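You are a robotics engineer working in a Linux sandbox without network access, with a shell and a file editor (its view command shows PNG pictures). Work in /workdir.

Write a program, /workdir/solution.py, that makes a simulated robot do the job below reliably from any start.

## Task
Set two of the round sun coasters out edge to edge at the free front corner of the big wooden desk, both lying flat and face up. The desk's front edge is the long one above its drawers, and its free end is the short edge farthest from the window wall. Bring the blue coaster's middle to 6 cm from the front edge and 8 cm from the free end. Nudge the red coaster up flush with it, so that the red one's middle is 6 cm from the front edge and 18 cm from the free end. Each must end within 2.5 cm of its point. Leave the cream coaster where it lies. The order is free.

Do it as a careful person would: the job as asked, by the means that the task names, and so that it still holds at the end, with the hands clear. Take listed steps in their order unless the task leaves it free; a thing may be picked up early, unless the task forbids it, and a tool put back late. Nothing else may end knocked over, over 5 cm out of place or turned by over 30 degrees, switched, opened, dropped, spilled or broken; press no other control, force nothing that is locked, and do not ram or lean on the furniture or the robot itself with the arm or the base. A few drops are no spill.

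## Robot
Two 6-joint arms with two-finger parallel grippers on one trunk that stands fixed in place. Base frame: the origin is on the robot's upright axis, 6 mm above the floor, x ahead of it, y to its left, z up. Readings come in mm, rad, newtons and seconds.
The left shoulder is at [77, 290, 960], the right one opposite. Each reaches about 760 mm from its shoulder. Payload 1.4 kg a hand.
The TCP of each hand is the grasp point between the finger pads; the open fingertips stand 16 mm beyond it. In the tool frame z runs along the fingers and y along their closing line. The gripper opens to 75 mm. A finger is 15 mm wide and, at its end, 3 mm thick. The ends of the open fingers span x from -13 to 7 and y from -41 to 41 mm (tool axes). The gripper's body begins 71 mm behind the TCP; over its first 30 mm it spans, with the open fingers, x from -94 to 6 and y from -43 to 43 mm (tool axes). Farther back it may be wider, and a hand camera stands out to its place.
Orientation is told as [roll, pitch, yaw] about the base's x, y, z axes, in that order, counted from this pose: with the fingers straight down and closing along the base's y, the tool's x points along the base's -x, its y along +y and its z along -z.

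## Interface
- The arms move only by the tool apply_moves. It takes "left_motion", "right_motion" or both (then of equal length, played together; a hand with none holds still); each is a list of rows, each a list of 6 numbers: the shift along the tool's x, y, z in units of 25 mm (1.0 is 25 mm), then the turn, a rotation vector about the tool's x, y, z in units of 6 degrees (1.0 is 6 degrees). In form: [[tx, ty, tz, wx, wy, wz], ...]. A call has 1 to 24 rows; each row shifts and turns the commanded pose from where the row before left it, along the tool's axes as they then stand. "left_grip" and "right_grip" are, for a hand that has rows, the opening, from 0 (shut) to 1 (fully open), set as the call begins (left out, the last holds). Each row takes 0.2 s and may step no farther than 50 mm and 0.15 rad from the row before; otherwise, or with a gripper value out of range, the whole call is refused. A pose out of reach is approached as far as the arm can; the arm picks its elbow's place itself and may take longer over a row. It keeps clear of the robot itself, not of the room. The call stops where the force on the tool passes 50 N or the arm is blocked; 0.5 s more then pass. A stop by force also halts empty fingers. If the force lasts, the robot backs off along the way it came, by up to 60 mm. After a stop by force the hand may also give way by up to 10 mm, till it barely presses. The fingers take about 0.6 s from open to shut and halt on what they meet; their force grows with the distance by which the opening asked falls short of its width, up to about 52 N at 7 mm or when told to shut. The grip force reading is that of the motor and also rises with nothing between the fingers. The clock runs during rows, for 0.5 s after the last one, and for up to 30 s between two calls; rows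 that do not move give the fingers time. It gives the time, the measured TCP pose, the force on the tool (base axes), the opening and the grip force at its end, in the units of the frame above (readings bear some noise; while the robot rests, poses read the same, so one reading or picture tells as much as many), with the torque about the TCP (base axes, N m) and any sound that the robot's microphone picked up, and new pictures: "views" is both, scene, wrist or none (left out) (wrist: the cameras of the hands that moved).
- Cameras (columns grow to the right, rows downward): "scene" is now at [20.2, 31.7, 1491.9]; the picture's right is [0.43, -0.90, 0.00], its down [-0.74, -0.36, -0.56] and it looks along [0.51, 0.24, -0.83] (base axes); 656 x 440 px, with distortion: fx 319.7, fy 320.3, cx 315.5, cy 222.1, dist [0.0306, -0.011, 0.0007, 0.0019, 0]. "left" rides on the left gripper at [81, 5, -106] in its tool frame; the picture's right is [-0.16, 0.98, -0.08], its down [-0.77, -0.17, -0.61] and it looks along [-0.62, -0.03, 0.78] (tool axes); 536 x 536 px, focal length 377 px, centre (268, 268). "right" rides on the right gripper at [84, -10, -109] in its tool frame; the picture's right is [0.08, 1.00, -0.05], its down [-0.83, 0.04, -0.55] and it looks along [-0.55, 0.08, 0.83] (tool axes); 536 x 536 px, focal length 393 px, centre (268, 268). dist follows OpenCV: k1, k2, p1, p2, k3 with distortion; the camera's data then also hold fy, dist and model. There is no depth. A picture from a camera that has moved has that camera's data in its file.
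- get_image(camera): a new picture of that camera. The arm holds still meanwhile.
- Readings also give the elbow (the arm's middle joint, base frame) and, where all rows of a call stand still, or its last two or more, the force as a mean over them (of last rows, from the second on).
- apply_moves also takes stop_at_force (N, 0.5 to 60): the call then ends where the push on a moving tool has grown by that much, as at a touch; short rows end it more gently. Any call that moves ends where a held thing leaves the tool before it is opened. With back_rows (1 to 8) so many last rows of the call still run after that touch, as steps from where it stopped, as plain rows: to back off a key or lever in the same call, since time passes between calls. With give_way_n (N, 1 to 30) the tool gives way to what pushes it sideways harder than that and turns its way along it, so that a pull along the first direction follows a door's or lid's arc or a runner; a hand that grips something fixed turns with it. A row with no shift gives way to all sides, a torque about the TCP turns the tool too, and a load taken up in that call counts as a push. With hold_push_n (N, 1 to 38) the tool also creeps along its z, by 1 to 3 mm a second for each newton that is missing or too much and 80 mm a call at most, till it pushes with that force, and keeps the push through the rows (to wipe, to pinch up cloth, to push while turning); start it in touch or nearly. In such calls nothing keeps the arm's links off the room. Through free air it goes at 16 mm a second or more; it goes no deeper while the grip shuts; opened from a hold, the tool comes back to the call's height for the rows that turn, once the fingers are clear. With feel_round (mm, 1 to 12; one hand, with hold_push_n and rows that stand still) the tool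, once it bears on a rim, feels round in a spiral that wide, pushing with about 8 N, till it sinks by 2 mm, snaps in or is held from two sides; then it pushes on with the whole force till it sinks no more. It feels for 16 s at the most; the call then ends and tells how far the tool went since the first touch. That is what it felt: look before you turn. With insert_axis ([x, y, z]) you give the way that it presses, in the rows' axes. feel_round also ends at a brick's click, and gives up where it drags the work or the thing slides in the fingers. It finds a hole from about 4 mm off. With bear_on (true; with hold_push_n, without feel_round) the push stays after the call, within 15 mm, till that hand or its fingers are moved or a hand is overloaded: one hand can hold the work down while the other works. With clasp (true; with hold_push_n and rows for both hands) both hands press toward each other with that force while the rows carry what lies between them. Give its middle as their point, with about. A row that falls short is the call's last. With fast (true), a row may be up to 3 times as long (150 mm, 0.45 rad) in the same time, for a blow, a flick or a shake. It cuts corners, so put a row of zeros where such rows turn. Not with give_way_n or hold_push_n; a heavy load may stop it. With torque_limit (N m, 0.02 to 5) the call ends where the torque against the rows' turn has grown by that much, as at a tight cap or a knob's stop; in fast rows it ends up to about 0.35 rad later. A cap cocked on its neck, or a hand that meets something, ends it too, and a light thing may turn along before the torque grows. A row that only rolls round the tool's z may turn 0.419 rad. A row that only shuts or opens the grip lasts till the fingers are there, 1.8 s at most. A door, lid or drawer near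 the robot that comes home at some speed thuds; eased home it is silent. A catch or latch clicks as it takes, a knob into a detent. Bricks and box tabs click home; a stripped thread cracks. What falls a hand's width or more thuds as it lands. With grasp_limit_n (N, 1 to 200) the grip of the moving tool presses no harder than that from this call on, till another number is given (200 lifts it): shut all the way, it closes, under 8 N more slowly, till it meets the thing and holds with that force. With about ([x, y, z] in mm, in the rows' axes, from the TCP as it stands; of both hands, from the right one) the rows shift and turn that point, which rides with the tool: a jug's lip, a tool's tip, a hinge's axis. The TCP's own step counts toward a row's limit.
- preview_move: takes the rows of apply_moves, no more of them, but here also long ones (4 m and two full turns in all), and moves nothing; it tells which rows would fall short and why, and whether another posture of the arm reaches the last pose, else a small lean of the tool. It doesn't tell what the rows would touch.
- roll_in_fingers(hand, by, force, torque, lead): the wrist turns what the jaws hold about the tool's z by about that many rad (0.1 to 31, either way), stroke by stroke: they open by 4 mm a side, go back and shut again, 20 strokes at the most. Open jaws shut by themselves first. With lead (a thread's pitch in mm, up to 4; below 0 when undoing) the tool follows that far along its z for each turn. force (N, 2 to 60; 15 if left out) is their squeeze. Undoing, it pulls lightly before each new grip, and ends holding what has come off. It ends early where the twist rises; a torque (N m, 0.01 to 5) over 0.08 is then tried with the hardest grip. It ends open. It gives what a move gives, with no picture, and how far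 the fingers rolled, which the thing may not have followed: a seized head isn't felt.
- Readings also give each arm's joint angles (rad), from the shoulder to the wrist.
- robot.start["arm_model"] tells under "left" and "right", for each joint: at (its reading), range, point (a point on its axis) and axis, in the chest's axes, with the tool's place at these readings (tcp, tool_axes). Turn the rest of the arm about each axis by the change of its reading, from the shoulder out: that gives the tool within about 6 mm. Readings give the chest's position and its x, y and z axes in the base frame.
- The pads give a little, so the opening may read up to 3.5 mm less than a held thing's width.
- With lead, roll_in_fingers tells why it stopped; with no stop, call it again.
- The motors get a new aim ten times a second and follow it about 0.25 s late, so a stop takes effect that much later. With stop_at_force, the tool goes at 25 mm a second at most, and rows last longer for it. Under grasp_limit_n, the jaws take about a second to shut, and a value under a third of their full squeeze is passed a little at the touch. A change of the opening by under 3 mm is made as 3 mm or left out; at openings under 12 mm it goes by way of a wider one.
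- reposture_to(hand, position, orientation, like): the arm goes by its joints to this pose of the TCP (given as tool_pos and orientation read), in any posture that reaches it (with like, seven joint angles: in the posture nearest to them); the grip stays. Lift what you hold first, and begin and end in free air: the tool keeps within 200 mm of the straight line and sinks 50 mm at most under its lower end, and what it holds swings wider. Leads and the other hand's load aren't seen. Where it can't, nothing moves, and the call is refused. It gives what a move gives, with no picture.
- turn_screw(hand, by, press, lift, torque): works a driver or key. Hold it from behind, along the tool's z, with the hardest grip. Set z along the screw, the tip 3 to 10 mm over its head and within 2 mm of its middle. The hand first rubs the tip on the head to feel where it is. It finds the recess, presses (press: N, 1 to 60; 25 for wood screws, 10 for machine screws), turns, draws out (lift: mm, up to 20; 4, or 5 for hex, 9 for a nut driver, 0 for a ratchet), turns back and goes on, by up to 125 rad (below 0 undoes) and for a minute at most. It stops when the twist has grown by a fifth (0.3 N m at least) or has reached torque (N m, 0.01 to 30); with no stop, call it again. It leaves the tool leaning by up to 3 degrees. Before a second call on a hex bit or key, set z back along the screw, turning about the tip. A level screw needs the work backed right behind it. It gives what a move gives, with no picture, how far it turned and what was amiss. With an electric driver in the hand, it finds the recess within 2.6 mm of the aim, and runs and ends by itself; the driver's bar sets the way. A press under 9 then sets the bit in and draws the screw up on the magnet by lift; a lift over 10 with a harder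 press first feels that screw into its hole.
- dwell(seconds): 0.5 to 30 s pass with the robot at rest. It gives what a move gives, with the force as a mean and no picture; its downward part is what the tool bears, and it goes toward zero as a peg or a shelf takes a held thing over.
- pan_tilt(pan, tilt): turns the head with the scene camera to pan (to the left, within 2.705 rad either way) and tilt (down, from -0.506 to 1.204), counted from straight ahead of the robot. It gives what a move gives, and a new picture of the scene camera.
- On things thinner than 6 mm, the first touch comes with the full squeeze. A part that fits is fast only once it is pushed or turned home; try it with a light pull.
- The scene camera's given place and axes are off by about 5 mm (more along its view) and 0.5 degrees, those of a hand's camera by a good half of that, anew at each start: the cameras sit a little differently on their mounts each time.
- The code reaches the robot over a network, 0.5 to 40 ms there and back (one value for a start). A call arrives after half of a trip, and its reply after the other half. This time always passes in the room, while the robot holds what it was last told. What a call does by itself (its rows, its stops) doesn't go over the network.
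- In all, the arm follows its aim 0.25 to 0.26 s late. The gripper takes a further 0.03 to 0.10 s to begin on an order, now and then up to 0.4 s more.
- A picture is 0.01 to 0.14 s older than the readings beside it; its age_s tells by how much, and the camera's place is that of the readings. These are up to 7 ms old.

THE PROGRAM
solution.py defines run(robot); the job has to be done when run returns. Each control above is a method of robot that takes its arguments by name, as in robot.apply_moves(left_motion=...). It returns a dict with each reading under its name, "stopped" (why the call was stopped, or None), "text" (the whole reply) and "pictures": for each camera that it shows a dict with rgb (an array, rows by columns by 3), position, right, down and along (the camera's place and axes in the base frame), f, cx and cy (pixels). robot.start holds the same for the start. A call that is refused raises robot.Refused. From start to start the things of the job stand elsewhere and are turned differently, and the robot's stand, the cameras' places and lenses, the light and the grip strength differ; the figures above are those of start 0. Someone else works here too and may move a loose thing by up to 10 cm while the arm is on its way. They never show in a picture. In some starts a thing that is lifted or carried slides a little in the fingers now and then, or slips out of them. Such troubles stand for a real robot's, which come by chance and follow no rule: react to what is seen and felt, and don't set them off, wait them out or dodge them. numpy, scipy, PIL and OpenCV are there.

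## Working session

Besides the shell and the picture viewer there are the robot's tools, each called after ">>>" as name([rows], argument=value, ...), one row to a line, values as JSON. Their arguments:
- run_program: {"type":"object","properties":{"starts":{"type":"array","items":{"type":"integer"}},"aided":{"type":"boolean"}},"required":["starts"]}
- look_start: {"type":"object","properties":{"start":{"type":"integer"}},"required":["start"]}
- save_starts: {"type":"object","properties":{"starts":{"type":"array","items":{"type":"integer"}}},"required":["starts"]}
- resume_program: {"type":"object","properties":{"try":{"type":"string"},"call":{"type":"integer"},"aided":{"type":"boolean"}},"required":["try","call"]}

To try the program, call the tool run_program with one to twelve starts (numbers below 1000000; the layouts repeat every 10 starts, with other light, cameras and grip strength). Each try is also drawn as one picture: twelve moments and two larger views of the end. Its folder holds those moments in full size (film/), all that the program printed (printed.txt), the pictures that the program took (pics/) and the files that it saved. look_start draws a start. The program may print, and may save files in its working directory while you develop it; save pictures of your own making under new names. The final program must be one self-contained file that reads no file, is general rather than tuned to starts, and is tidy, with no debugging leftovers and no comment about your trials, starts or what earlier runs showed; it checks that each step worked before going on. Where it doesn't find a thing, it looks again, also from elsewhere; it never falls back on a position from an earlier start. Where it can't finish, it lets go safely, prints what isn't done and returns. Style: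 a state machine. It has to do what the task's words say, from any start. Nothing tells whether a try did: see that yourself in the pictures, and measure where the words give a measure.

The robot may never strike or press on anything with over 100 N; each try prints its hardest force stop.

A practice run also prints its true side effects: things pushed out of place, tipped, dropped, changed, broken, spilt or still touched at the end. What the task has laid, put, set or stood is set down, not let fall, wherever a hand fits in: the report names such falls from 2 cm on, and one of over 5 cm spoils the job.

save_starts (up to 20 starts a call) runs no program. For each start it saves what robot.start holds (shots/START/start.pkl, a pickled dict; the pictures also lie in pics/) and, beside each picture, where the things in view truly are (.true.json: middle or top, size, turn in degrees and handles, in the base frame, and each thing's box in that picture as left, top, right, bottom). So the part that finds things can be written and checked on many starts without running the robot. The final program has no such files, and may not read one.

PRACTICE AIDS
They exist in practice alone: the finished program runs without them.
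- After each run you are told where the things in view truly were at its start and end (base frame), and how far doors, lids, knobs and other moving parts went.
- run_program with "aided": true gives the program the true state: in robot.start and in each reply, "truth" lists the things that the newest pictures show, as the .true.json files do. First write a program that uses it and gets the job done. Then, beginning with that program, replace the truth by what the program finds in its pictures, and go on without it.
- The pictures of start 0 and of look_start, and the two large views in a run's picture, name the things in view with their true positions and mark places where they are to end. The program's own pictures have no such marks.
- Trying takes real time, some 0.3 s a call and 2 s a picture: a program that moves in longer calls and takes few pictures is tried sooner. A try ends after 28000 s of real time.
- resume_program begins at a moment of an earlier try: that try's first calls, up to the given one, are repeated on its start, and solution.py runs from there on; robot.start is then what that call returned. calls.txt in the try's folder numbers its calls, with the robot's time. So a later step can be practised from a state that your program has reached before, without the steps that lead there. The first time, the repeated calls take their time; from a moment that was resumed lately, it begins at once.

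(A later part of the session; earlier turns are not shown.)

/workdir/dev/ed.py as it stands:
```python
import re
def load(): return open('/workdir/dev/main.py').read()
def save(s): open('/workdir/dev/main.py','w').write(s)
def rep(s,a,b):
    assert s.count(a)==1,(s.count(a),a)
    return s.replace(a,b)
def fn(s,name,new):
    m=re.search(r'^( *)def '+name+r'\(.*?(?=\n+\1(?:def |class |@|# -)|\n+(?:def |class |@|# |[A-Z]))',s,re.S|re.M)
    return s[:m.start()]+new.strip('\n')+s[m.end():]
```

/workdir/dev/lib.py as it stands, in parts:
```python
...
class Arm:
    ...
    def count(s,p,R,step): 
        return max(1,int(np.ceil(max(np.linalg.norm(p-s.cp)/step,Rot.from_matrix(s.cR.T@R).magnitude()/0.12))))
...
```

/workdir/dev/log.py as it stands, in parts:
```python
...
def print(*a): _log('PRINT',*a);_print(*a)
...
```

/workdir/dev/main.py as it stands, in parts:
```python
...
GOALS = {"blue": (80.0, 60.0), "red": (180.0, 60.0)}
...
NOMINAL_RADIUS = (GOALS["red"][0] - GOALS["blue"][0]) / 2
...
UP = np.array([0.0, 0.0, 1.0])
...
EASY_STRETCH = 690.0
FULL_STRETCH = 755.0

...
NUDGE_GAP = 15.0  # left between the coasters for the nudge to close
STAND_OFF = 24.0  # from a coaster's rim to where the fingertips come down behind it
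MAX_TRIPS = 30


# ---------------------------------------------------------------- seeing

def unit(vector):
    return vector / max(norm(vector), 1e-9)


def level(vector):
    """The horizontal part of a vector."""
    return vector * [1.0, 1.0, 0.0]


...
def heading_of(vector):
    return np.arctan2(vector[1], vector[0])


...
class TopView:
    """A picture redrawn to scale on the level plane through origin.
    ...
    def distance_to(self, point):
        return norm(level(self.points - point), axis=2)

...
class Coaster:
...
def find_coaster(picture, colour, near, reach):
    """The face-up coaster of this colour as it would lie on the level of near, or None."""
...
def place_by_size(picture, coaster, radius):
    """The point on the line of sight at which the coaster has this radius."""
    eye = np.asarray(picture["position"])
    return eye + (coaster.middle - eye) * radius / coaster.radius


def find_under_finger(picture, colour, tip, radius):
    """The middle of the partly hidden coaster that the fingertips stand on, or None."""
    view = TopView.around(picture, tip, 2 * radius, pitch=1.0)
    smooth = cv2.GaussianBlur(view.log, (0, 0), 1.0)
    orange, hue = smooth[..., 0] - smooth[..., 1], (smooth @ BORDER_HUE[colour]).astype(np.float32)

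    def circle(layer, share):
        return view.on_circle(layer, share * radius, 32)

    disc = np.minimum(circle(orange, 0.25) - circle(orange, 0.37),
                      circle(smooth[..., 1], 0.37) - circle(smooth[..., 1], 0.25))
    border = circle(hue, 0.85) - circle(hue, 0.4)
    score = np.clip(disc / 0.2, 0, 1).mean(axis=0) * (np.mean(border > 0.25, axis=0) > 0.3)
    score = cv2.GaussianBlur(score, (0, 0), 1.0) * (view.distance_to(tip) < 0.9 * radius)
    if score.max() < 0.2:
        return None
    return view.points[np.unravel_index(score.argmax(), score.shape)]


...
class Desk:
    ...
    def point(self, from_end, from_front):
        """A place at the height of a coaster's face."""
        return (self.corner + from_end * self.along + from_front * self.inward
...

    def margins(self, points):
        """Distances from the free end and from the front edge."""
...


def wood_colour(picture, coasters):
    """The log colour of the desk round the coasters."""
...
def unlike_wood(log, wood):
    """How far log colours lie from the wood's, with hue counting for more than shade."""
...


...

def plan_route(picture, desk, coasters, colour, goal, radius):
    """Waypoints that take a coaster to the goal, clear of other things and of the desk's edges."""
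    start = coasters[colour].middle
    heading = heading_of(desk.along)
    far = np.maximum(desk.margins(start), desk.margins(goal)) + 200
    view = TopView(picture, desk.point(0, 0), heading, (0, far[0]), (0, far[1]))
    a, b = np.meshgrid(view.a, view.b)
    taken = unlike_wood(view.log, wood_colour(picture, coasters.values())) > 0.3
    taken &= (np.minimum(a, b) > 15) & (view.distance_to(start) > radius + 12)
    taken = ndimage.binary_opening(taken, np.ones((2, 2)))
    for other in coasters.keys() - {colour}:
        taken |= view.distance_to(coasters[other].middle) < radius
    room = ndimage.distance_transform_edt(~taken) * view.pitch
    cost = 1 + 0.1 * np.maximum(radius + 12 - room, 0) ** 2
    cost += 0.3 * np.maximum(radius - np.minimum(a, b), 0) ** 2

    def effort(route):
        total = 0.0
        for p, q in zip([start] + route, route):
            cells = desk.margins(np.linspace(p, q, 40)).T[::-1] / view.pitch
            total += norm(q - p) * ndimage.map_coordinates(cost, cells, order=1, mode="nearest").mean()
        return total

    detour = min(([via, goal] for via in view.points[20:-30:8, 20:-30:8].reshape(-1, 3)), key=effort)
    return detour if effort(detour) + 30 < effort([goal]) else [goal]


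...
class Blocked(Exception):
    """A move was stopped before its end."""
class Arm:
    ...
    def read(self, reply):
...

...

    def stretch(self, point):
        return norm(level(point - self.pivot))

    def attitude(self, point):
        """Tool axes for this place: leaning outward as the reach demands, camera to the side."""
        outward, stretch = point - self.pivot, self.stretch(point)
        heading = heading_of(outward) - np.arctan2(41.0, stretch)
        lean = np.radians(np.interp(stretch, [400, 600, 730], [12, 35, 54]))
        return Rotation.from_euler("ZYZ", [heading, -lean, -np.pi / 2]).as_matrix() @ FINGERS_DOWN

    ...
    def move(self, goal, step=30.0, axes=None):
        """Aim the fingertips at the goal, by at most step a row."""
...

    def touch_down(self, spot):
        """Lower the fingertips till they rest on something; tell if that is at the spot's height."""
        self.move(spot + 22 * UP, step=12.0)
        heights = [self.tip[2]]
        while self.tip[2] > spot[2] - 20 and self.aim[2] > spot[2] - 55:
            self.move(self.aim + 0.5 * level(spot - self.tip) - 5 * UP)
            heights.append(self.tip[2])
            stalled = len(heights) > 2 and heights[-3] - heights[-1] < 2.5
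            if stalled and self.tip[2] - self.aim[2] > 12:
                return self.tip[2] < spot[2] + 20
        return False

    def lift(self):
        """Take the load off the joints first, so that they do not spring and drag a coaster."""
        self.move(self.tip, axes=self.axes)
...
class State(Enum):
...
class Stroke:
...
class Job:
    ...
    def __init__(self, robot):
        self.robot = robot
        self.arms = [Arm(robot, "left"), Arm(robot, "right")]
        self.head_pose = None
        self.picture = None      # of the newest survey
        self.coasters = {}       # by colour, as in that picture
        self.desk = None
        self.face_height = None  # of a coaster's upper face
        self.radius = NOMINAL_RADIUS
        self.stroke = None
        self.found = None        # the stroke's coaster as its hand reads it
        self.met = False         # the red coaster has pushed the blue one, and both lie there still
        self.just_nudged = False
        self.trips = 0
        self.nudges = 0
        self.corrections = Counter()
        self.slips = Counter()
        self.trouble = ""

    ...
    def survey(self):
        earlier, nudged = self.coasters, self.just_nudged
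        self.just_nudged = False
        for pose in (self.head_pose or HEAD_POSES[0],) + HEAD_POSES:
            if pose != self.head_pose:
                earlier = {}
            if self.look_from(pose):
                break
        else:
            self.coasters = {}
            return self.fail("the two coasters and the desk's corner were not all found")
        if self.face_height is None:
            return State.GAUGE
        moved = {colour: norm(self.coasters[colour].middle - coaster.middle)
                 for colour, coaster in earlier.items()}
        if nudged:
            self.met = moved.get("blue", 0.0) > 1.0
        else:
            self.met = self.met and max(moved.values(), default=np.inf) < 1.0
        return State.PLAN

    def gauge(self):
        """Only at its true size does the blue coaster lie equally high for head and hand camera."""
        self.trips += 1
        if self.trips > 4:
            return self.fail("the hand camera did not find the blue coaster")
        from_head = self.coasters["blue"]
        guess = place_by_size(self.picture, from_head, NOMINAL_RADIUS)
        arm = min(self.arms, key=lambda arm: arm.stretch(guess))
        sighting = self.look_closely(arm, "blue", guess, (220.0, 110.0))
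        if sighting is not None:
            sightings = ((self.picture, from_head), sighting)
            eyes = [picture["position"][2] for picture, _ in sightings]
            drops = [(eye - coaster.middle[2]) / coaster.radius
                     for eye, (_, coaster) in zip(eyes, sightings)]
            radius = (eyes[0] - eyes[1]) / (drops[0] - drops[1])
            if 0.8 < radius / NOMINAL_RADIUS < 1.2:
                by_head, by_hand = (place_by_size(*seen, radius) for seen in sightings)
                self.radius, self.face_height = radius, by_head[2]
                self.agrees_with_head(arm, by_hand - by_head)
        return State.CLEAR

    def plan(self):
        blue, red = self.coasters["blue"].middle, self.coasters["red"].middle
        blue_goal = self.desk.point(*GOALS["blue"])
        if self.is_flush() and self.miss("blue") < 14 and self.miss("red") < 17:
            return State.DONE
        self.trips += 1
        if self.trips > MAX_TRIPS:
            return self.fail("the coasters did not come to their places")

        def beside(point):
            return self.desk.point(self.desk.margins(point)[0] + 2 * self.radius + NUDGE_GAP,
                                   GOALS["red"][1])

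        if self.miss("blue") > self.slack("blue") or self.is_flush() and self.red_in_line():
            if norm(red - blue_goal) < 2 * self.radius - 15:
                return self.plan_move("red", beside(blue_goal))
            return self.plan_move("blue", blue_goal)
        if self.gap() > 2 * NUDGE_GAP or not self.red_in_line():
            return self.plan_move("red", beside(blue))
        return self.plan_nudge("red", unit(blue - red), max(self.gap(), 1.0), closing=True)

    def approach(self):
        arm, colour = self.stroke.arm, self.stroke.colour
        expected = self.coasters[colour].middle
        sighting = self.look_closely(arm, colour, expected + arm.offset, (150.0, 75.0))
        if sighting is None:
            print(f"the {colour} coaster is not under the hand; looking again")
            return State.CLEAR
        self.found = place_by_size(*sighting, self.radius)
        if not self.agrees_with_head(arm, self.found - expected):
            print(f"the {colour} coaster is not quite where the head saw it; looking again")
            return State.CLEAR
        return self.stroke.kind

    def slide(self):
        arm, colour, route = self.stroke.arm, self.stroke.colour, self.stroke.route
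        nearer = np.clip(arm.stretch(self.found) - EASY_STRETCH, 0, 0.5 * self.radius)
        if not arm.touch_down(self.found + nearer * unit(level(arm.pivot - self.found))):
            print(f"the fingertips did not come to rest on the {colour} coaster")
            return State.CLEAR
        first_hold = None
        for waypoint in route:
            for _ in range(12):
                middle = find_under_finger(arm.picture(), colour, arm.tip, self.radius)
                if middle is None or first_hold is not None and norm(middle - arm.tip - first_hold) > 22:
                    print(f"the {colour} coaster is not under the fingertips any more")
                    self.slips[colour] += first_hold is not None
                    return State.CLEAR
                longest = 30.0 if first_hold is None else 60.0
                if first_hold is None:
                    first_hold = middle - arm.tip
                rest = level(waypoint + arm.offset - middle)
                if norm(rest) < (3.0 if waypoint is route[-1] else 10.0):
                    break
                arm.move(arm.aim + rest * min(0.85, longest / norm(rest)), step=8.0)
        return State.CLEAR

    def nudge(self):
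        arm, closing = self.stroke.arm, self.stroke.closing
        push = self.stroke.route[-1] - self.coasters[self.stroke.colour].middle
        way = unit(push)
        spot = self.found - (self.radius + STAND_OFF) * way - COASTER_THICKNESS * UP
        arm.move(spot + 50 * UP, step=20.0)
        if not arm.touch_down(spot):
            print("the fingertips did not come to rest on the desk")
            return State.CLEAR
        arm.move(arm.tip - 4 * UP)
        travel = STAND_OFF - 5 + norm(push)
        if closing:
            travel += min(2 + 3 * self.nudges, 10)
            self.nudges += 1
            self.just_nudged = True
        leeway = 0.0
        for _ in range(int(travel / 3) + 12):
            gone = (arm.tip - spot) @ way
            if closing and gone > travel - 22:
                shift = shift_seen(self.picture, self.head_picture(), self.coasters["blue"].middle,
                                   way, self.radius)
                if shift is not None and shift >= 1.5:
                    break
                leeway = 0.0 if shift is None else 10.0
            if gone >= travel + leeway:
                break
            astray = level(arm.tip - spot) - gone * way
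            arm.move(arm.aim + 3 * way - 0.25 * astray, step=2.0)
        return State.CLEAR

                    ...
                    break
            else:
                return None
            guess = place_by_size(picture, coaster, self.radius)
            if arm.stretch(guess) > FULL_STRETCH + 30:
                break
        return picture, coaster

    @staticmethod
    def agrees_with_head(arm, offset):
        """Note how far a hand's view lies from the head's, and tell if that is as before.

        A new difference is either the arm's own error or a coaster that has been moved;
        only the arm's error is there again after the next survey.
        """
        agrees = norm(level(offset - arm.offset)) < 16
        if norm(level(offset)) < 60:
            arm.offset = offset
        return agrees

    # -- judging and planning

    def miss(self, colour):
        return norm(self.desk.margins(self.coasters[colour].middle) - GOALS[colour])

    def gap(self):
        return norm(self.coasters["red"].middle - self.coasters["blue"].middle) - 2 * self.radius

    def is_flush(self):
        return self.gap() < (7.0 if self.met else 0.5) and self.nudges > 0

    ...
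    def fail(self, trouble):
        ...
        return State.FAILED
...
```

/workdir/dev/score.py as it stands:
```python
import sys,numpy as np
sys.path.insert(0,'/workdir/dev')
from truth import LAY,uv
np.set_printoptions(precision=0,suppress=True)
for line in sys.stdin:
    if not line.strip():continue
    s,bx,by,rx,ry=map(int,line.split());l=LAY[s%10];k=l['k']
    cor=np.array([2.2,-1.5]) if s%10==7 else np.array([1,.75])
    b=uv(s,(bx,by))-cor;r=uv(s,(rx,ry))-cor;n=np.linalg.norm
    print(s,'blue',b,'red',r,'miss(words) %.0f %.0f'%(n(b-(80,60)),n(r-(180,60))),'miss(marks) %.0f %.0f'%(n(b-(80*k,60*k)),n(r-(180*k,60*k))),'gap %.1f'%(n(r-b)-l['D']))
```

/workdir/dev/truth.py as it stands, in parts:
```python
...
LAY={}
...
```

```bash
cd /workdir/dev; python3 - <<'E'
from ed import *
s=load()
s=fn(s,'plan_route','''
class FreeSpace:
    """How much bare wood there is round each place on the desk, one coaster left out of account."""

    def __init__(self, picture, desk, coasters, colour, radius):
        self.desk, self.start, self.radius = desk, coasters[colour].middle, radius
        far = np.maximum(desk.margins(self.start), GOALS["red"]) + 200
        view = TopView(picture, desk.point(0, 0), heading_of(desk.along), (0, far[0]), (0, far[1]))
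        to_edge = np.minimum(*np.meshgrid(view.a, view.b))
        taken = unlike_wood(view.log, wood_colour(picture, coasters.values())) > 0.3
        taken &= (to_edge > 15) & (view.distance_to(self.start) > radius + 12)
        taken = ndimage.binary_opening(taken, np.ones((2, 2)))
        for other in coasters.keys() - {colour}:
            taken |= view.distance_to(coasters[other].middle) < radius
        to_things = ndimage.distance_transform_edt(~taken) * view.pitch
        self.view, self.room = view, np.minimum(to_things, to_edge)
        self.cost = (1 + 0.1 * np.maximum(radius + 12 - to_things, 0) ** 2
                     + 0.3 * np.maximum(radius - to_edge, 0) ** 2)

    def look_up(self, layer, points):
        cells = self.desk.margins(np.atleast_2d(points)).T[::-1] / self.view.pitch
        return ndimage.map_coordinates(layer, cells, order=1, mode="nearest")

    def fits_fingertips(self, point):
        return self.look_up(self.room, point)[0] > 14

    def effort(self, route):
        return sum(norm(end - start) * self.look_up(self.cost, np.linspace(start, end, 40)).mean()
                   for start, end in zip([self.start] + route, route))

    def route_to(self, goal):
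        """Waypoints that take the coaster to the goal, clear of other things and of the edges."""
        vias = self.view.points[20:-30:8, 20:-30:8].reshape(-1, 3)
        detour = min(([via, goal] for via in vias), key=self.effort)
        return detour if self.effort(detour) + 30 < self.effort([goal]) else [goal]
''')
s=rep(s,'FULL_STRETCH = 755.0','FULL_STRETCH = 750.0')
s=rep(s,'[400, 600, 730], [12, 35, 54]','[400, 600, 720], [12, 35, 50]')
s=fn(s,'hover','''
    def hover(self, point, distance, aside):
        """Point the fingers at a place from this far off, so that the hand camera sees it."""
        axes = self.attitude(point)
        self.move(point + axes @ [aside, 0.0, -distance], axes=axes)
        if self.tip[2] - self.aim[2] > 25:
            raise Blocked(f"the {self.side} hand did not come down as told")
''')
s=fn(s,'touch_down','''
    def touch_down(self, spot):
        """Lower the fingertips till they stall; where they first touched, or None if not there."""
        self.move(spot + 22 * UP, step=12.0)
        trail = [self.tip]
        while self.tip[2] > spot[2] - 22 and self.aim[2] > spot[2] - 55:
            self.move(self.aim + 0.5 * level(spot - self.tip) - 5 * UP)
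            trail.append(self.tip)
            stalled = len(trail) > 2 and trail[-3][2] - self.tip[2] < 2.5
            if stalled and self.tip[2] - self.aim[2] > 14:
                first = next(place for place in trail if place[2] < self.tip[2] + 1.5)
                return first if first[2] < spot[2] + 22 else None
        return None
''')
s=rep(s,"self.just_nudged = False\n        self.trips = 0\n        self.nudges = 0\n","self.just_closed = False\n        self.trips = 0\n        self.closings = 0\n")
s=rep(s,"        self.stroke = None\n","        self.gaugings = {}       # by arm: the radius it gives, and the two sightings behind that\n        self.stroke = None\n")
s=rep(s,"earlier, nudged = self.coasters, self.just_nudged\n        self.just_nudged = False","earlier, closed = self.coasters, self.just_closed\n        self.just_closed = False")
s=rep(s,"        if nudged:","        if closed:")
s=fn(s,'gauge','''
    def gauge(self):
        """Only at its true size does a coaster lie equally high for the head and a hand camera."""
        waiting = [arm for arm in self.arms if arm not in self.gaugings]
        arm = waiting[self.trips % len(waiting)]
        self.trips += 1
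        # Against the wood, the blue coaster's rim is the sharper one in the head's picture.
        by_head = {colour: (self.picture, Coaster(coaster.middle, self.coasters["blue"].radius))
                   for colour, coaster in self.coasters.items()}
        guesses = {colour: place_by_size(*seen, self.radius) for colour, seen in by_head.items()}
        colour = min(guesses, key=lambda colour: arm.stretch(guesses[colour]))
        by_hand = self.look_closely(arm, colour, guesses[colour], GAUGING_LOOKS)
        if by_hand is not None:
            radius = radius_from(by_head[colour], by_hand)
            if 0.8 < radius / NOMINAL_RADIUS < 1.2:
                self.gaugings[arm] = (radius, by_head[colour], by_hand)
                self.radius = np.mean([gauging[0] for gauging in self.gaugings.values()])
        if len(self.gaugings) == len(self.arms) or self.trips >= 4:
            for arm, (_, head_saw, hand_saw) in self.gaugings.items():
                middle = place_by_size(*head_saw, self.radius)
                self.face_height = middle[2]
                arm.note_offset(place_by_size(*hand_saw, self.radius) - middle)
        return State.CLEAR
''')
s=rep(s,'''        if self.face_height is None:
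            return State.GAUGE
''','''        if self.face_height is None:
            return State.GAUGE if self.trips < 8 else self.fail("no hand camera found a coaster")
''')
s=rep(s,'''def find_under_finger(''','''def radius_from(*sightings):
    """The radius at which two sightings, each a picture and its coaster, give the same height."""
    eyes = [picture["position"][2] for picture, _ in sightings]
    drops = [(picture["position"][2] - coaster.middle[2]) / coaster.radius
             for picture, coaster in sightings]
    return (eyes[0] - eyes[1]) / (drops[0] - drops[1])


def find_under_finger(''')
s=rep(s,'''MAX_TRIPS = 30
''','''MAX_TRIPS = 30

# The hand camera's looks: from how far off, and how far the height may differ from that expected.
GAUGING_LOOKS = ((220.0, 100.0), (120.0, 35.0))
APPROACH_LOOKS = ((150.0, 40.0), (80.0, 25.0))
''')
a=s.index('    @staticmethod\n    def agrees_with_head');b=s.index('    # -- judging')
s=s[:a]+s[b:]
s=rep(s,'''    def stretch(self''','''    def note_offset(self, offset):
        """Keep how far this hand's view lies from the head's, and tell if that is as before.

        A new difference is either the arm's own error or a coaster that has been moved;
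        only the arm's error is there again after the next survey.
        """
        as_before = norm(level(offset - self.offset)) < 16
        if norm(level(offset)) < 75:
            self.offset = offset
        return as_before

    def stretch(self''')
s=rep(s,"if not self.agrees_with_head(arm, self.found - expected):","if not arm.note_offset(self.found - expected):")
s=rep(s,"(150.0, 75.0))","APPROACH_LOOKS)")
s=rep(s,'''        return self.stroke.kind
''','''        self.just_closed = self.stroke.closing
        self.closings += self.stroke.closing
        return self.stroke.kind
''')
s=fn(s,'look_closely','''
    def look_closely(self, arm, colour, guess, looks):
        """The hand camera's nearest picture of a coaster and the coaster in it, or None."""
        for (distance, leeway), asides in zip(looks, ((5.0, -45.0, 55.0), (-8.0, -25.0))):
            for aside in asides:
                arm.hover(guess, distance, aside)
                picture = arm.picture()
                coaster = find_coaster(picture, colour, guess, 140.0)
                if coaster is not None:
                    middle = place_by_size(picture, coaster, self.radius)
                    if abs(middle[2] - guess[2]) < leeway:
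                        break
            else:
                return None
            guess = middle
            if arm.stretch(guess) > FULL_STRETCH + 30:
                break
        return picture, coaster
''')
s=fn(s,'slide','''
    def slide(self):
        arm, colour, route = self.stroke.arm, self.stroke.colour, self.stroke.route
        nearer = np.clip(arm.stretch(self.found) - EASY_STRETCH, 0, 0.5 * self.radius)
        touch = arm.touch_down(self.found + nearer * unit(level(arm.pivot - self.found)))
        if touch is None:
            print(f"the fingertips did not come to rest on the {colour} coaster")
            return State.CLEAR
        middle = find_under_finger(arm.picture(), colour, arm.tip, self.radius)
        if middle is None or norm(level(middle - self.found)) > 25:
            print(f"the {colour} coaster is not under the fingertips; looking again")
            return State.CLEAR
        hold = middle - arm.tip
        offset = touch + hold - self.coasters[colour].middle
        depth = arm.aim[2] - 4 * min(1 + self.slips[colour], 3)
        longest = 30.0
        for waypoint in route:
            for _ in range(12):
                rest = level(waypoint + offset - middle)
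                if norm(rest) < (2.5 if waypoint is route[-1] else 10.0):
                    break
                arm.move(level(arm.aim) + rest * min(0.85, longest / norm(rest)) + depth * UP, step=8.0)
                longest = 60.0
                middle = find_under_finger(arm.picture(), colour, arm.tip, self.radius)
                if middle is None or norm(middle - arm.tip - hold) > 25:
                    print(f"the fingertips slipped on the {colour} coaster")
                    self.slips[colour] += 1
                    return State.CLEAR
        return State.CLEAR
''')
s=rep(s,"        if not arm.touch_down(spot):","        if arm.touch_down(spot) is None:")
s=rep(s,'''        if closing:
            travel += min(2 + 3 * self.nudges, 10)
            self.nudges += 1
            self.just_nudged = True
''','')
s=rep(s,"and self.nudges > 0","and self.closings > 0")
s=rep(s,'''        return self.plan_nudge("red", unit(blue - red), max(self.gap(), 1.0), closing=True)
''','''        push = max(self.gap(), 0.0) + min(3 + 2 * self.closings, 9)
        return self.plan_move("red", red + push * unit(blue - red), closing=True)
''')
s=rep(s,'''blue_goal = self.desk.point(*GOALS["blue"])''','''blue_goal = self.desk.point(*GOALS["blue"]) + NUDGE_CARRY * self.desk.along''')
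s=rep(s,'''STAND_OFF = 24.0''','''NUDGE_CARRY = 2.0  # by which the nudge takes the blue coaster along
STAND_OFF = 24.0''')
s=rep(s,'self.miss("red") < 17','self.miss("red") < 20')
s=fn(s,'plan_move','''
    def plan_move(self, colour, goal, closing=False):
        """Nudge to close the gap or where the fingertips keep slipping; otherwise slide."""
        space = FreeSpace(self.picture, self.desk, self.coasters, colour, self.radius)
        route = [goal] if closing else space.route_to(goal)
        by_rim = self.closings < 4 if closing else self.slips[colour] >= 2
        self.stroke = by_rim and self.plan_nudge(colour, route[0], space) or self.plan_slide(colour, route)
        if self.stroke is None:
            return self.fail(f"the {colour} coaster is out of reach")
        self.stroke.closing = closing
        if not closing and norm(goal - space.start) < 30:
            self.corrections[colour] += 1
        return State.APPROACH

    def plan_slide(self, colour, route):
        """The slide along as much of the route as one arm can reach, or None."""
        start, first = self.coasters[colour].middle, route[0]
        for part in [route] + [[start + share * (first - start)] for share in np.linspace(1, 0.1, 10)]:
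            arm = min(self.arms, key=lambda arm: max(map(arm.stretch, [start] + part)))
            limit = np.clip(arm.stretch(start), EASY_STRETCH, FULL_STRETCH)
            if max(map(arm.stretch, [start] + part)) <= limit:
                return Stroke(State.SLIDE, colour, arm, part)
        return None
''')
s=fn(s,'plan_nudge','''
    def plan_nudge(self, colour, goal, space):
        """A short push towards the goal by the arm that hides least of what lies ahead, or None."""
        start = self.coasters[colour].middle
        way, distance = unit(goal - start), min(norm(goal - start), 45.0)
        rim = start - self.radius * way
        ends = (rim - STAND_OFF * way, rim + distance * way)
        arms = [arm for arm in self.arms if max(map(arm.stretch, ends)) < EASY_STRETCH]
        if not arms or not space.fits_fingertips(ends[0]):
            return None
        arm = max(arms, key=lambda arm: unit(level(rim - arm.pivot)) @ way)
        return Stroke(State.NUDGE, colour, arm, [start + distance * way])
''')
save(s)
E
cat main.py log.py > ../solution.py; cd ..; python3 -c "import solution"; python3 -m pyflakes dev/main.py 2>&1 | head
```

```text
python3.13: No module named pyflakes
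```

>>> run_program(starts=[22,24,25,26,27,28,29,33])

```text
start 22: the program ran to its end; ended at 178 s after 189 calls; force stops 0; side effects: none; picture: runs/007_start22/film.png
truly, at the start (base frame, mm): coaster middle [473.0, 93.0, 799.0], turned 56.0 degrees; desk top top [1121.0, 360.0, 795.0], turned -131.0 degrees; coaster middle [581.0, 232.0, 799.0], turned -29.0 degrees; blunt pencil middle [561.0, -37.0, 799.0], turned -130.0 degrees; blunt pencil middle [585.0, -121.0, 799.0], turned -137.0 degrees; old backup disc middle [614.0, -231.0, 796.0], turned -131.0 degrees; expired member card middle [675.0, -113.0, 796.0], turned -126.0 degrees; coaster middle [669.0, 151.0, 799.0], turned -131.0 degrees; top right desk drawer middle [519.0, 48.0, 625.0], slid to 0.0 (shut 0.0, open 307.0)
truly, at the end (base frame, mm): coaster middle [352.0, -1.0, 799.0], turned 36.0 degrees; desk top top [1121.0, 360.0, 795.0], turned -131.0 degrees; coaster middle [410.0, 78.0, 799.0], turned -53.0 degrees
truly, parts that move: top right desk drawer slides from 0 (shut) to 307 (open) mm: 0 at the start, 0 to 0 on the way, 0 at the end; middle right desk drawer slides from 0 (shut) to 307 (open) mm: 0 at the start, 0 to 0 on the way, 0 at the end
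the red coaster is not quite where the head saw it; looking again
done: the blue coaster lies 63 mm from the front edge and 81 mm from the free end
done: the red coaster lies 56 mm from the front edge and 175 mm from the free end
done: they lie edge to edge

start 24: the program ran to its end; ended at 146 s after 149 calls; force stops 0; side effects: none; picture: runs/007_start24/film.png
truly, at the start (base frame, mm): coaster middle [458.0, -1.0, 779.0], turned -44.0 degrees; desk top top [1109.0, 338.0, 775.0], turned -130.0 degrees; coaster middle [561.0, 207.0, 779.0], turned 67.0 degrees; blunt pencil middle [577.0, -73.0, 779.0], turned -134.0 degrees; blunt pencil middle [572.0, -139.0, 779.0], turned -130.0 degrees; coaster middle [661.0, 124.0, 779.0], turned -130.0 degrees; old backup disc middle [611.0, -258.0, 776.0], turned -130.0 degrees
truly, at the end (base frame, mm): coaster middle [344.0, -32.0, 779.0], turned -41.0 degrees; desk top top [1109.0, 338.0, 775.0], turned -130.0 degrees; coaster middle [405.0, 45.0, 779.0], turned 43.0 degrees
truly, parts that move: top right desk drawer slides from 0 (shut) to 306 (open) mm: 0 at the start, 0 to 0 on the way, 0 at the end; middle right desk drawer slides from 0 (shut) to 306 (open) mm: 0 at the start, 0 to 0 on the way, 0 at the end
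done: the blue coaster lies 60 mm from the front edge and 80 mm from the free end
done: the red coaster lies 58 mm from the front edge and 176 mm from the free end
done: they lie edge to edge

start 25: the program ran to its end; ended at 115 s after 110 calls; force stops 0; side effects: none; picture: runs/007_start25/film.png
truly, at the start (base frame, mm): coaster middle [464.0, 50.0, 788.0], turned -133.0 degrees; desk top top [1119.0, 274.0, 784.0], turned -133.0 degrees; coaster middle [523.0, 180.0, 788.0], turned -20.0 degrees; blunt pencil middle [495.0, -172.0, 788.0], turned -92.0 degrees; blunt pencil middle [578.0, -190.0, 788.0], turned -125.0 degrees; old backup disc middle [593.0, -300.0, 785.0], turned -133.0 degrees; top right desk drawer middle [507.0, -18.0, 613.0], slid to 0.0 (shut 0.0, open 307.0); coaster middle [660.0, 80.0, 788.0], turned -133.0 degrees; expired member card middle [679.0, -170.0, 785.0], turned -138.0 degrees
truly, at the end (base frame, mm): coaster middle [333.0, -60.0, 788.0], turned -154.0 degrees; desk top top [1119.0, 274.0, 784.0], turned -133.0 degrees; coaster middle [396.0, 15.0, 788.0], turned -45.0 degrees
truly, parts that move: top right desk drawer slides from 0 (shut) to 307 (open) mm: 0 at the start, 0 to 0 on the way, 0 at the end; middle right desk drawer slides from 0 (shut) to 307 (open) mm: 0 at the start, 0 to 0 on the way, 0 at the end
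done: the blue coaster lies 62 mm from the front edge and 82 mm from the free end
done: the red coaster lies 58 mm from the front edge and 182 mm from the free end
done: they lie edge to edge

start 26: the program ran to its end; ended at 141 s after 140 calls; force stops 0; side effects: none; picture: runs/007_start26/film.png
truly, at the start (base frame, mm): coaster middle [483.0, 37.0, 783.0], turned 143.0 degrees; desk top top [1162.0, 268.0, 780.0], turned -133.0 degrees; coaster middle [587.0, 183.0, 783.0], turned 116.0 degrees; blunt pencil middle [555.0, -160.0, 784.0], turned -156.0 degrees; blunt pencil middle [601.0, -209.0, 784.0], turned -143.0 degrees; coaster middle [702.0, 81.0, 783.0], turned -133.0 degrees
truly, at the end (base frame, mm): coaster middle [375.0, -52.0, 783.0], turned 126.0 degrees; desk top top [1162.0, 268.0, 780.0], turned -133.0 degrees; coaster middle [441.0, 23.0, 783.0], turned 93.0 degrees
truly, parts that move: top right desk drawer slides from 0 (shut) to 306 (open) mm: 0 at the start, 0 to 0 on the way, 0 at the end; middle right desk drawer slides from 0 (shut) to 306 (open) mm: 0 at the start, 0 to 0 on the way, 0 at the end
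done: the blue coaster lies 58 mm from the front edge and 81 mm from the free end
done: the red coaster lies 54 mm from the front edge and 181 mm from the free end
done: they lie edge to edge

start 27: the program ran to its end; ended at 143 s after 144 calls; force stops 0; side effects: none; picture: runs/007_start27/film.png
truly, at the start (base frame, mm): coaster middle [609.0, -81.0, 796.0], turned -104.0 degrees; desk top top [979.0, 567.0, 792.0], turned -93.0 degrees; coaster middle [596.0, 178.0, 796.0], turned -162.0 degrees
truly, at the end (base frame, mm): coaster middle [574.0, -183.0, 796.0], turned -113.0 degrees; desk top top [979.0, 567.0, 792.0], turned -93.0 degrees; coaster middle [583.0, -83.0, 796.0], turned 174.0 degrees
truly, parts that move: top right desk drawer slides from 0 (shut) to 308 (open) mm: 0 at the start, 0 to 0 on the way, 0 at the end; middle right desk drawer slides from 0 (shut) to 308 (open) mm: 0 at the start, 0 to 0 on the way, 0 at the end
done: the blue coaster lies 58 mm from the front edge and 83 mm from the free end
done: the red coaster lies 61 mm from the front edge and 184 mm from the free end
done: they lie edge to edge

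start 28: the program ran to its end; ended at 116 s after 118 calls; force stops 0; side effects: none; picture: runs/007_start28/film.png
truly, at the start (base frame, mm): coaster middle [484.0, 7.0, 754.0], turned -143.0 degrees; desk top top [1132.0, 209.0, 750.0], turned -137.0 degrees; coaster middle [573.0, 124.0, 754.0], turned -143.0 degrees; blunt pencil middle [508.0, -118.0, 754.0], turned -175.0 degrees; blunt pencil middle [567.0, -177.0, 754.0], turned -137.0 degrees; old backup disc middle [590.0, -293.0, 751.0], turned -137.0 degrees; expired member card middle [660.0, -188.0, 751.0], turned -132.0 degrees; top right desk drawer middle [531.0, -20.0, 588.0], slid to 0.0 (shut 0.0, open 291.0); coaster middle [683.0, 61.0, 754.0], turned -137.0 degrees
truly, at the end (base frame, mm): coaster middle [372.0, -41.0, 754.0], turned -158.0 degrees; desk top top [1132.0, 209.0, 750.0], turned -137.0 degrees; coaster middle [438.0, 28.0, 754.0], turned -159.0 degrees
truly, parts that move: top right desk drawer slides from 0 (shut) to 291 (open) mm: 0 at the start, 0 to 0 on the way, 0 at the end; middle right desk drawer slides from 0 (shut) to 291 (open) mm: 0 at the start, 0 to 0 on the way, 0 at the end
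done: the blue coaster lies 59 mm from the front edge and 79 mm from the free end
done: the red coaster lies 53 mm from the front edge and 176 mm from the free end
done: they lie edge to edge

start 29: the program ran to its end; ended at 117 s after 113 calls; force stops 0; side effects: none; picture: runs/007_start29/film.png
truly, at the start (base frame, mm): coaster middle [601.0, -36.0, 789.0], turned -16.0 degrees; coaster middle [565.0, 183.0, 789.0], turned 79.0 degrees; coaster middle [699.0, 159.0, 789.0], turned -96.0 degrees; blunt pencil middle [750.0, -110.0, 789.0], turned -97.0 degrees; blunt pencil middle [773.0, -112.0, 789.0], turned -96.0 degrees
truly, at the end (base frame, mm): coaster middle [512.0, -150.0, 789.0], turned -26.0 degrees; desk top top [954.0, 592.0, 785.0], turned -96.0 degrees; coaster middle [525.0, -49.0, 789.0], turned 58.0 degrees
truly, parts that move: top right desk drawer slides from 0 (shut) to 310 (open) mm: 0 at the start, 0 to 0 on the way, 0 at the end; middle right desk drawer slides from 0 (shut) to 310 (open) mm: 0 at the start, 0 to 0 on the way, 0 at the end
done: the blue coaster lies 57 mm from the front edge and 82 mm from the free end
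done: the red coaster lies 59 mm from the front edge and 187 mm from the free end
done: they lie edge to edge

start 33: the program ran to its end; ended at 164 s after 170 calls; force stops 0; side effects: none; picture: runs/007_start33/film.png
truly, at the start (base frame, mm): coaster middle [474.0, 6.0, 770.0], turned 40.0 degrees; desk top top [1155.0, 209.0, 766.0], turned -137.0 degrees; coaster middle [640.0, 196.0, 770.0], turned 126.0 degrees; blunt pencil middle [565.0, -169.0, 770.0], turned -138.0 degrees; blunt pencil middle [580.0, -185.0, 770.0], turned -137.0 degrees
truly, at the end (base frame, mm): coaster middle [373.0, -50.0, 770.0], turned 27.0 degrees; desk top top [1155.0, 209.0, 766.0], turned -137.0 degrees; coaster middle [445.0, 16.0, 770.0], turned 99.0 degrees
truly, parts that move: top right desk drawer slides from 0 (shut) to 297 (open) mm: 0 at the start, 0 to 0 on the way, 0 at the end; middle right desk drawer slides from 0 (shut) to 297 (open) mm: 0 at the start, 0 to 0 on the way, 0 at the end
done: the blue coaster lies 57 mm from the front edge and 82 mm from the free end
done: the red coaster lies 57 mm from the front edge and 181 mm from the free end
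done: they lie edge to edge
```

```bash
cd /workdir; python3 dev/score.py <<'E'
22 352 -1 410 78
24 344 -32 405 45
25 333 -60 396 15
26 375 -52 441 23
27 574 -183 583 -83
28 372 -41 438 28
29 512 -150 525 -49
33 373 -50 445 16
E
cat > dev/summ.py <<'E'
import sys,glob,re,numpy as np
sys.path.insert(0,'/workdir/dev')
from truth import LAY
for d in sorted(glob.glob('/workdir/runs/'+sys.argv[1])):
    s=int(d.split('start')[1]);L=open(d+'/log.txt').read().splitlines();o='';F=0;act=None
    for l in L:
        num=lambda t:[float(x) for x in re.findall(r'-?\d+\.?\d*',t)]
        if l.startswith('   mv'):F=max(F,num(l)[-1])
        if 'STATE gauge' in l: o+=' G' if 'None' in l else ' dz%+.0f'%(num(l)[0]-LAY[s%10]['z']-7)
        if 'STATE plan -> APP' in l: w=l.split();act=w[4][0]+w[5][0]+w[6][0].upper()+('~' if l.count('array')>1 else '')
        if 'approach -> CLEAR' in l: o+=' '+act+'?';act=None
        if l.startswith('PRINT') and 'done:' not in l and 'not quite' not in l:o+=' !'+l[6:]+'!'
        if 'STATE survey -> PLAN' in l and act:
            n=num(l);o+=' %s(%.0f,%.0f)'%(act,*(n[:2] if act[1]=='b' else n[2:4]))+(' gap%.1f%s'%(n[4],'M' if 'True' in l else '') if act[0]=='N' or 'True' in l else '');act=None
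    print(s,o,'Fz%.0f'%F)
E
python3 dev/summ.py '007*'; grep "gauge" runs/007_start22/log.txt
```

```text
22 blue [83. 65.] red [180.  58.] miss(words) 6 2 miss(marks) 3 7 gap -3.0
24 blue [80. 62.] red [178.  60.] miss(words) 2 2 miss(marks) 2 7 gap -1.8
25 blue [80. 60.] red [178.  56.] miss(words) 0 5 miss(marks) 4 11 gap -1.1
26 blue [82. 59.] red [181.  55.] miss(words) 2 5 miss(marks) 3 8 gap -3.1
27 blue [88. 55.] red [188.  58.] miss(words) 9 8 miss(marks) 9 4 gap -1.6
28 blue [86. 59.] red [181.  53.] miss(words) 6 7 miss(marks) 7 7 gap -1.5
29 blue [82. 52.] red [184.  54.] miss(words) 8 7 miss(marks) 11 9 gap -2.2
33 blue [80. 57.] red [177.  58.] miss(words) 3 3 miss(marks) 3 3 gap -2.3
22  G G dz+24 SbL(96,61) SbL(84,63) SrL? SrL(210,58) NrL(175,56) gap-1.9M Fz8
24  G dz+12 SbR(88,62) SbR(85,60) SrL(206,60) NrL(176,58) gap0.1M Fz10
25  G dz-6 SbL(84,62) SrL~(201,60) NrL(182,58) gap0.7M Fz8
26  G dz+6 SbL(90,62) SbR(84,58) SrL(209,57) NrL(181,54) gap-1.4M Fz8
27  G dz-6 SbR(86,61) SbR(86,59) SrL(208,60) NrL(184,61) gap-0.2M Fz6
28  G dz-6 SbL(81,59) SrL(191,54) NrL(176,53) gap-0.4M Fz8
29  G dz-16 SbR(85,57) SrL(202,59) NrL(187,59) gap-1.4M Fz8
33  G dz-4 SbL(91,60) SbR(83,57) SrL(208,49) SrL(202,62) NrL(181,57) gap-0.7M Fz9
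STATE gauge -> CLEAR z None R 50.0 offs [array([0., 0., 0.]), array([0., 0., 0.])]
STATE gauge -> CLEAR z None R 48.1 offs [array([0., 0., 0.]), array([0., 0., 0.])]
STATE gauge -> CLEAR z 826.2525759447491 R 48.1 offs [array([17.1,  5.2,  0. ]), array([ 8.1, 18.6, -0. ])]
```

```bash
cd /workdir; sed 's/  */ /g; s/array//g' runs/007_start22/log.txt | cut -c1-100 | sed -n '4,36p' | grep -v STATE; python3 dev/seen.py runs/007_start22 "range(12)"
```

```text
 see find_coaster {'middle': ([502.3, 92.9, 760. ]), 'radius': 52.83}
 see find_coaster {'middle': ([616.4, 239.7, 760. ]), 'radius': 49.35}
 mv l tip [ 414.4 135.9 1008.2] lag [-2.1 4. 1.7] F [-4.4 3.3 -3. ]
 see find_coaster None
 mv l tip [ 388.9 90.7 1007.5] lag [-1.2 1.2 1. ] F [-3.6 2.5 -3.6]
 see find_coaster None
 mv l tip [ 441.7 175.8 1007.6] lag [-1.2 1.4 1.1] F [-4.6 1.2 -3.2]
 see find_coaster {'middle': ([487.1, 78.5, 799.5]), 'radius': 52.55833333333334}
 mv l tip [446.9 102.1 933.3] lag [ 1.6 -0.8 5.6] F [-0.1 1.6 0.3]
 see find_coaster None
 mv l tip [437.5 88.2 930.9] lag [ 1.1 -0.2 3.2] F [0.6 1. 2.3]
 see find_coaster None
 mv l tip [248.8 479.5 983. ] lag [-1.2 -0.5 -2. ] F [-1.3 -1.6 -2. ]
 see find_coaster {'middle': ([502.3, 92.9, 760. ]), 'radius': 52.83}
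 see find_coaster {'middle': ([616.4, 239.7, 760. ]), 'radius': 49.35}
 mv r tip [384. 17.5 985.8] lag [-0.3 -2.6 -1.2] F [-6.7 -4.4 -3.1]
 see find_coaster {'middle': ([492.6, 112.5, 799.5]), 'radius': 54.13666666666667}
 mv r tip [428.4 57.4 920.9] lag [-2.7 -1.4 -1.3] F [-4.8 -2.6 -0.6]
 see find_coaster {'middle': ([471.8, 104.4, 821.5]), 'radius': 49.25}
 mv r tip [ 221. -498.9 983.9] lag [ 1. 1.1 -1.1] F [-0.4 4.4 -4.1]
 see find_coaster {'middle': ([502.3, 92.9, 760. ]), 'radius': 52.83}
 see find_coaster {'middle': ([616.4, 239.7, 760. ]), 'radius': 49.214999999999996}
 mv l tip [ 406.8 130. 1036.2] lag [1.4 2.8 1. ] F [-5.5 4.4 -4.6]
 see find_coaster None
 mv l tip [ 377.6 85.6 1035.3] lag [-0.2 0.1 0.1] F [-2.6 4.4 -3.1]
 see find_coaster None
```

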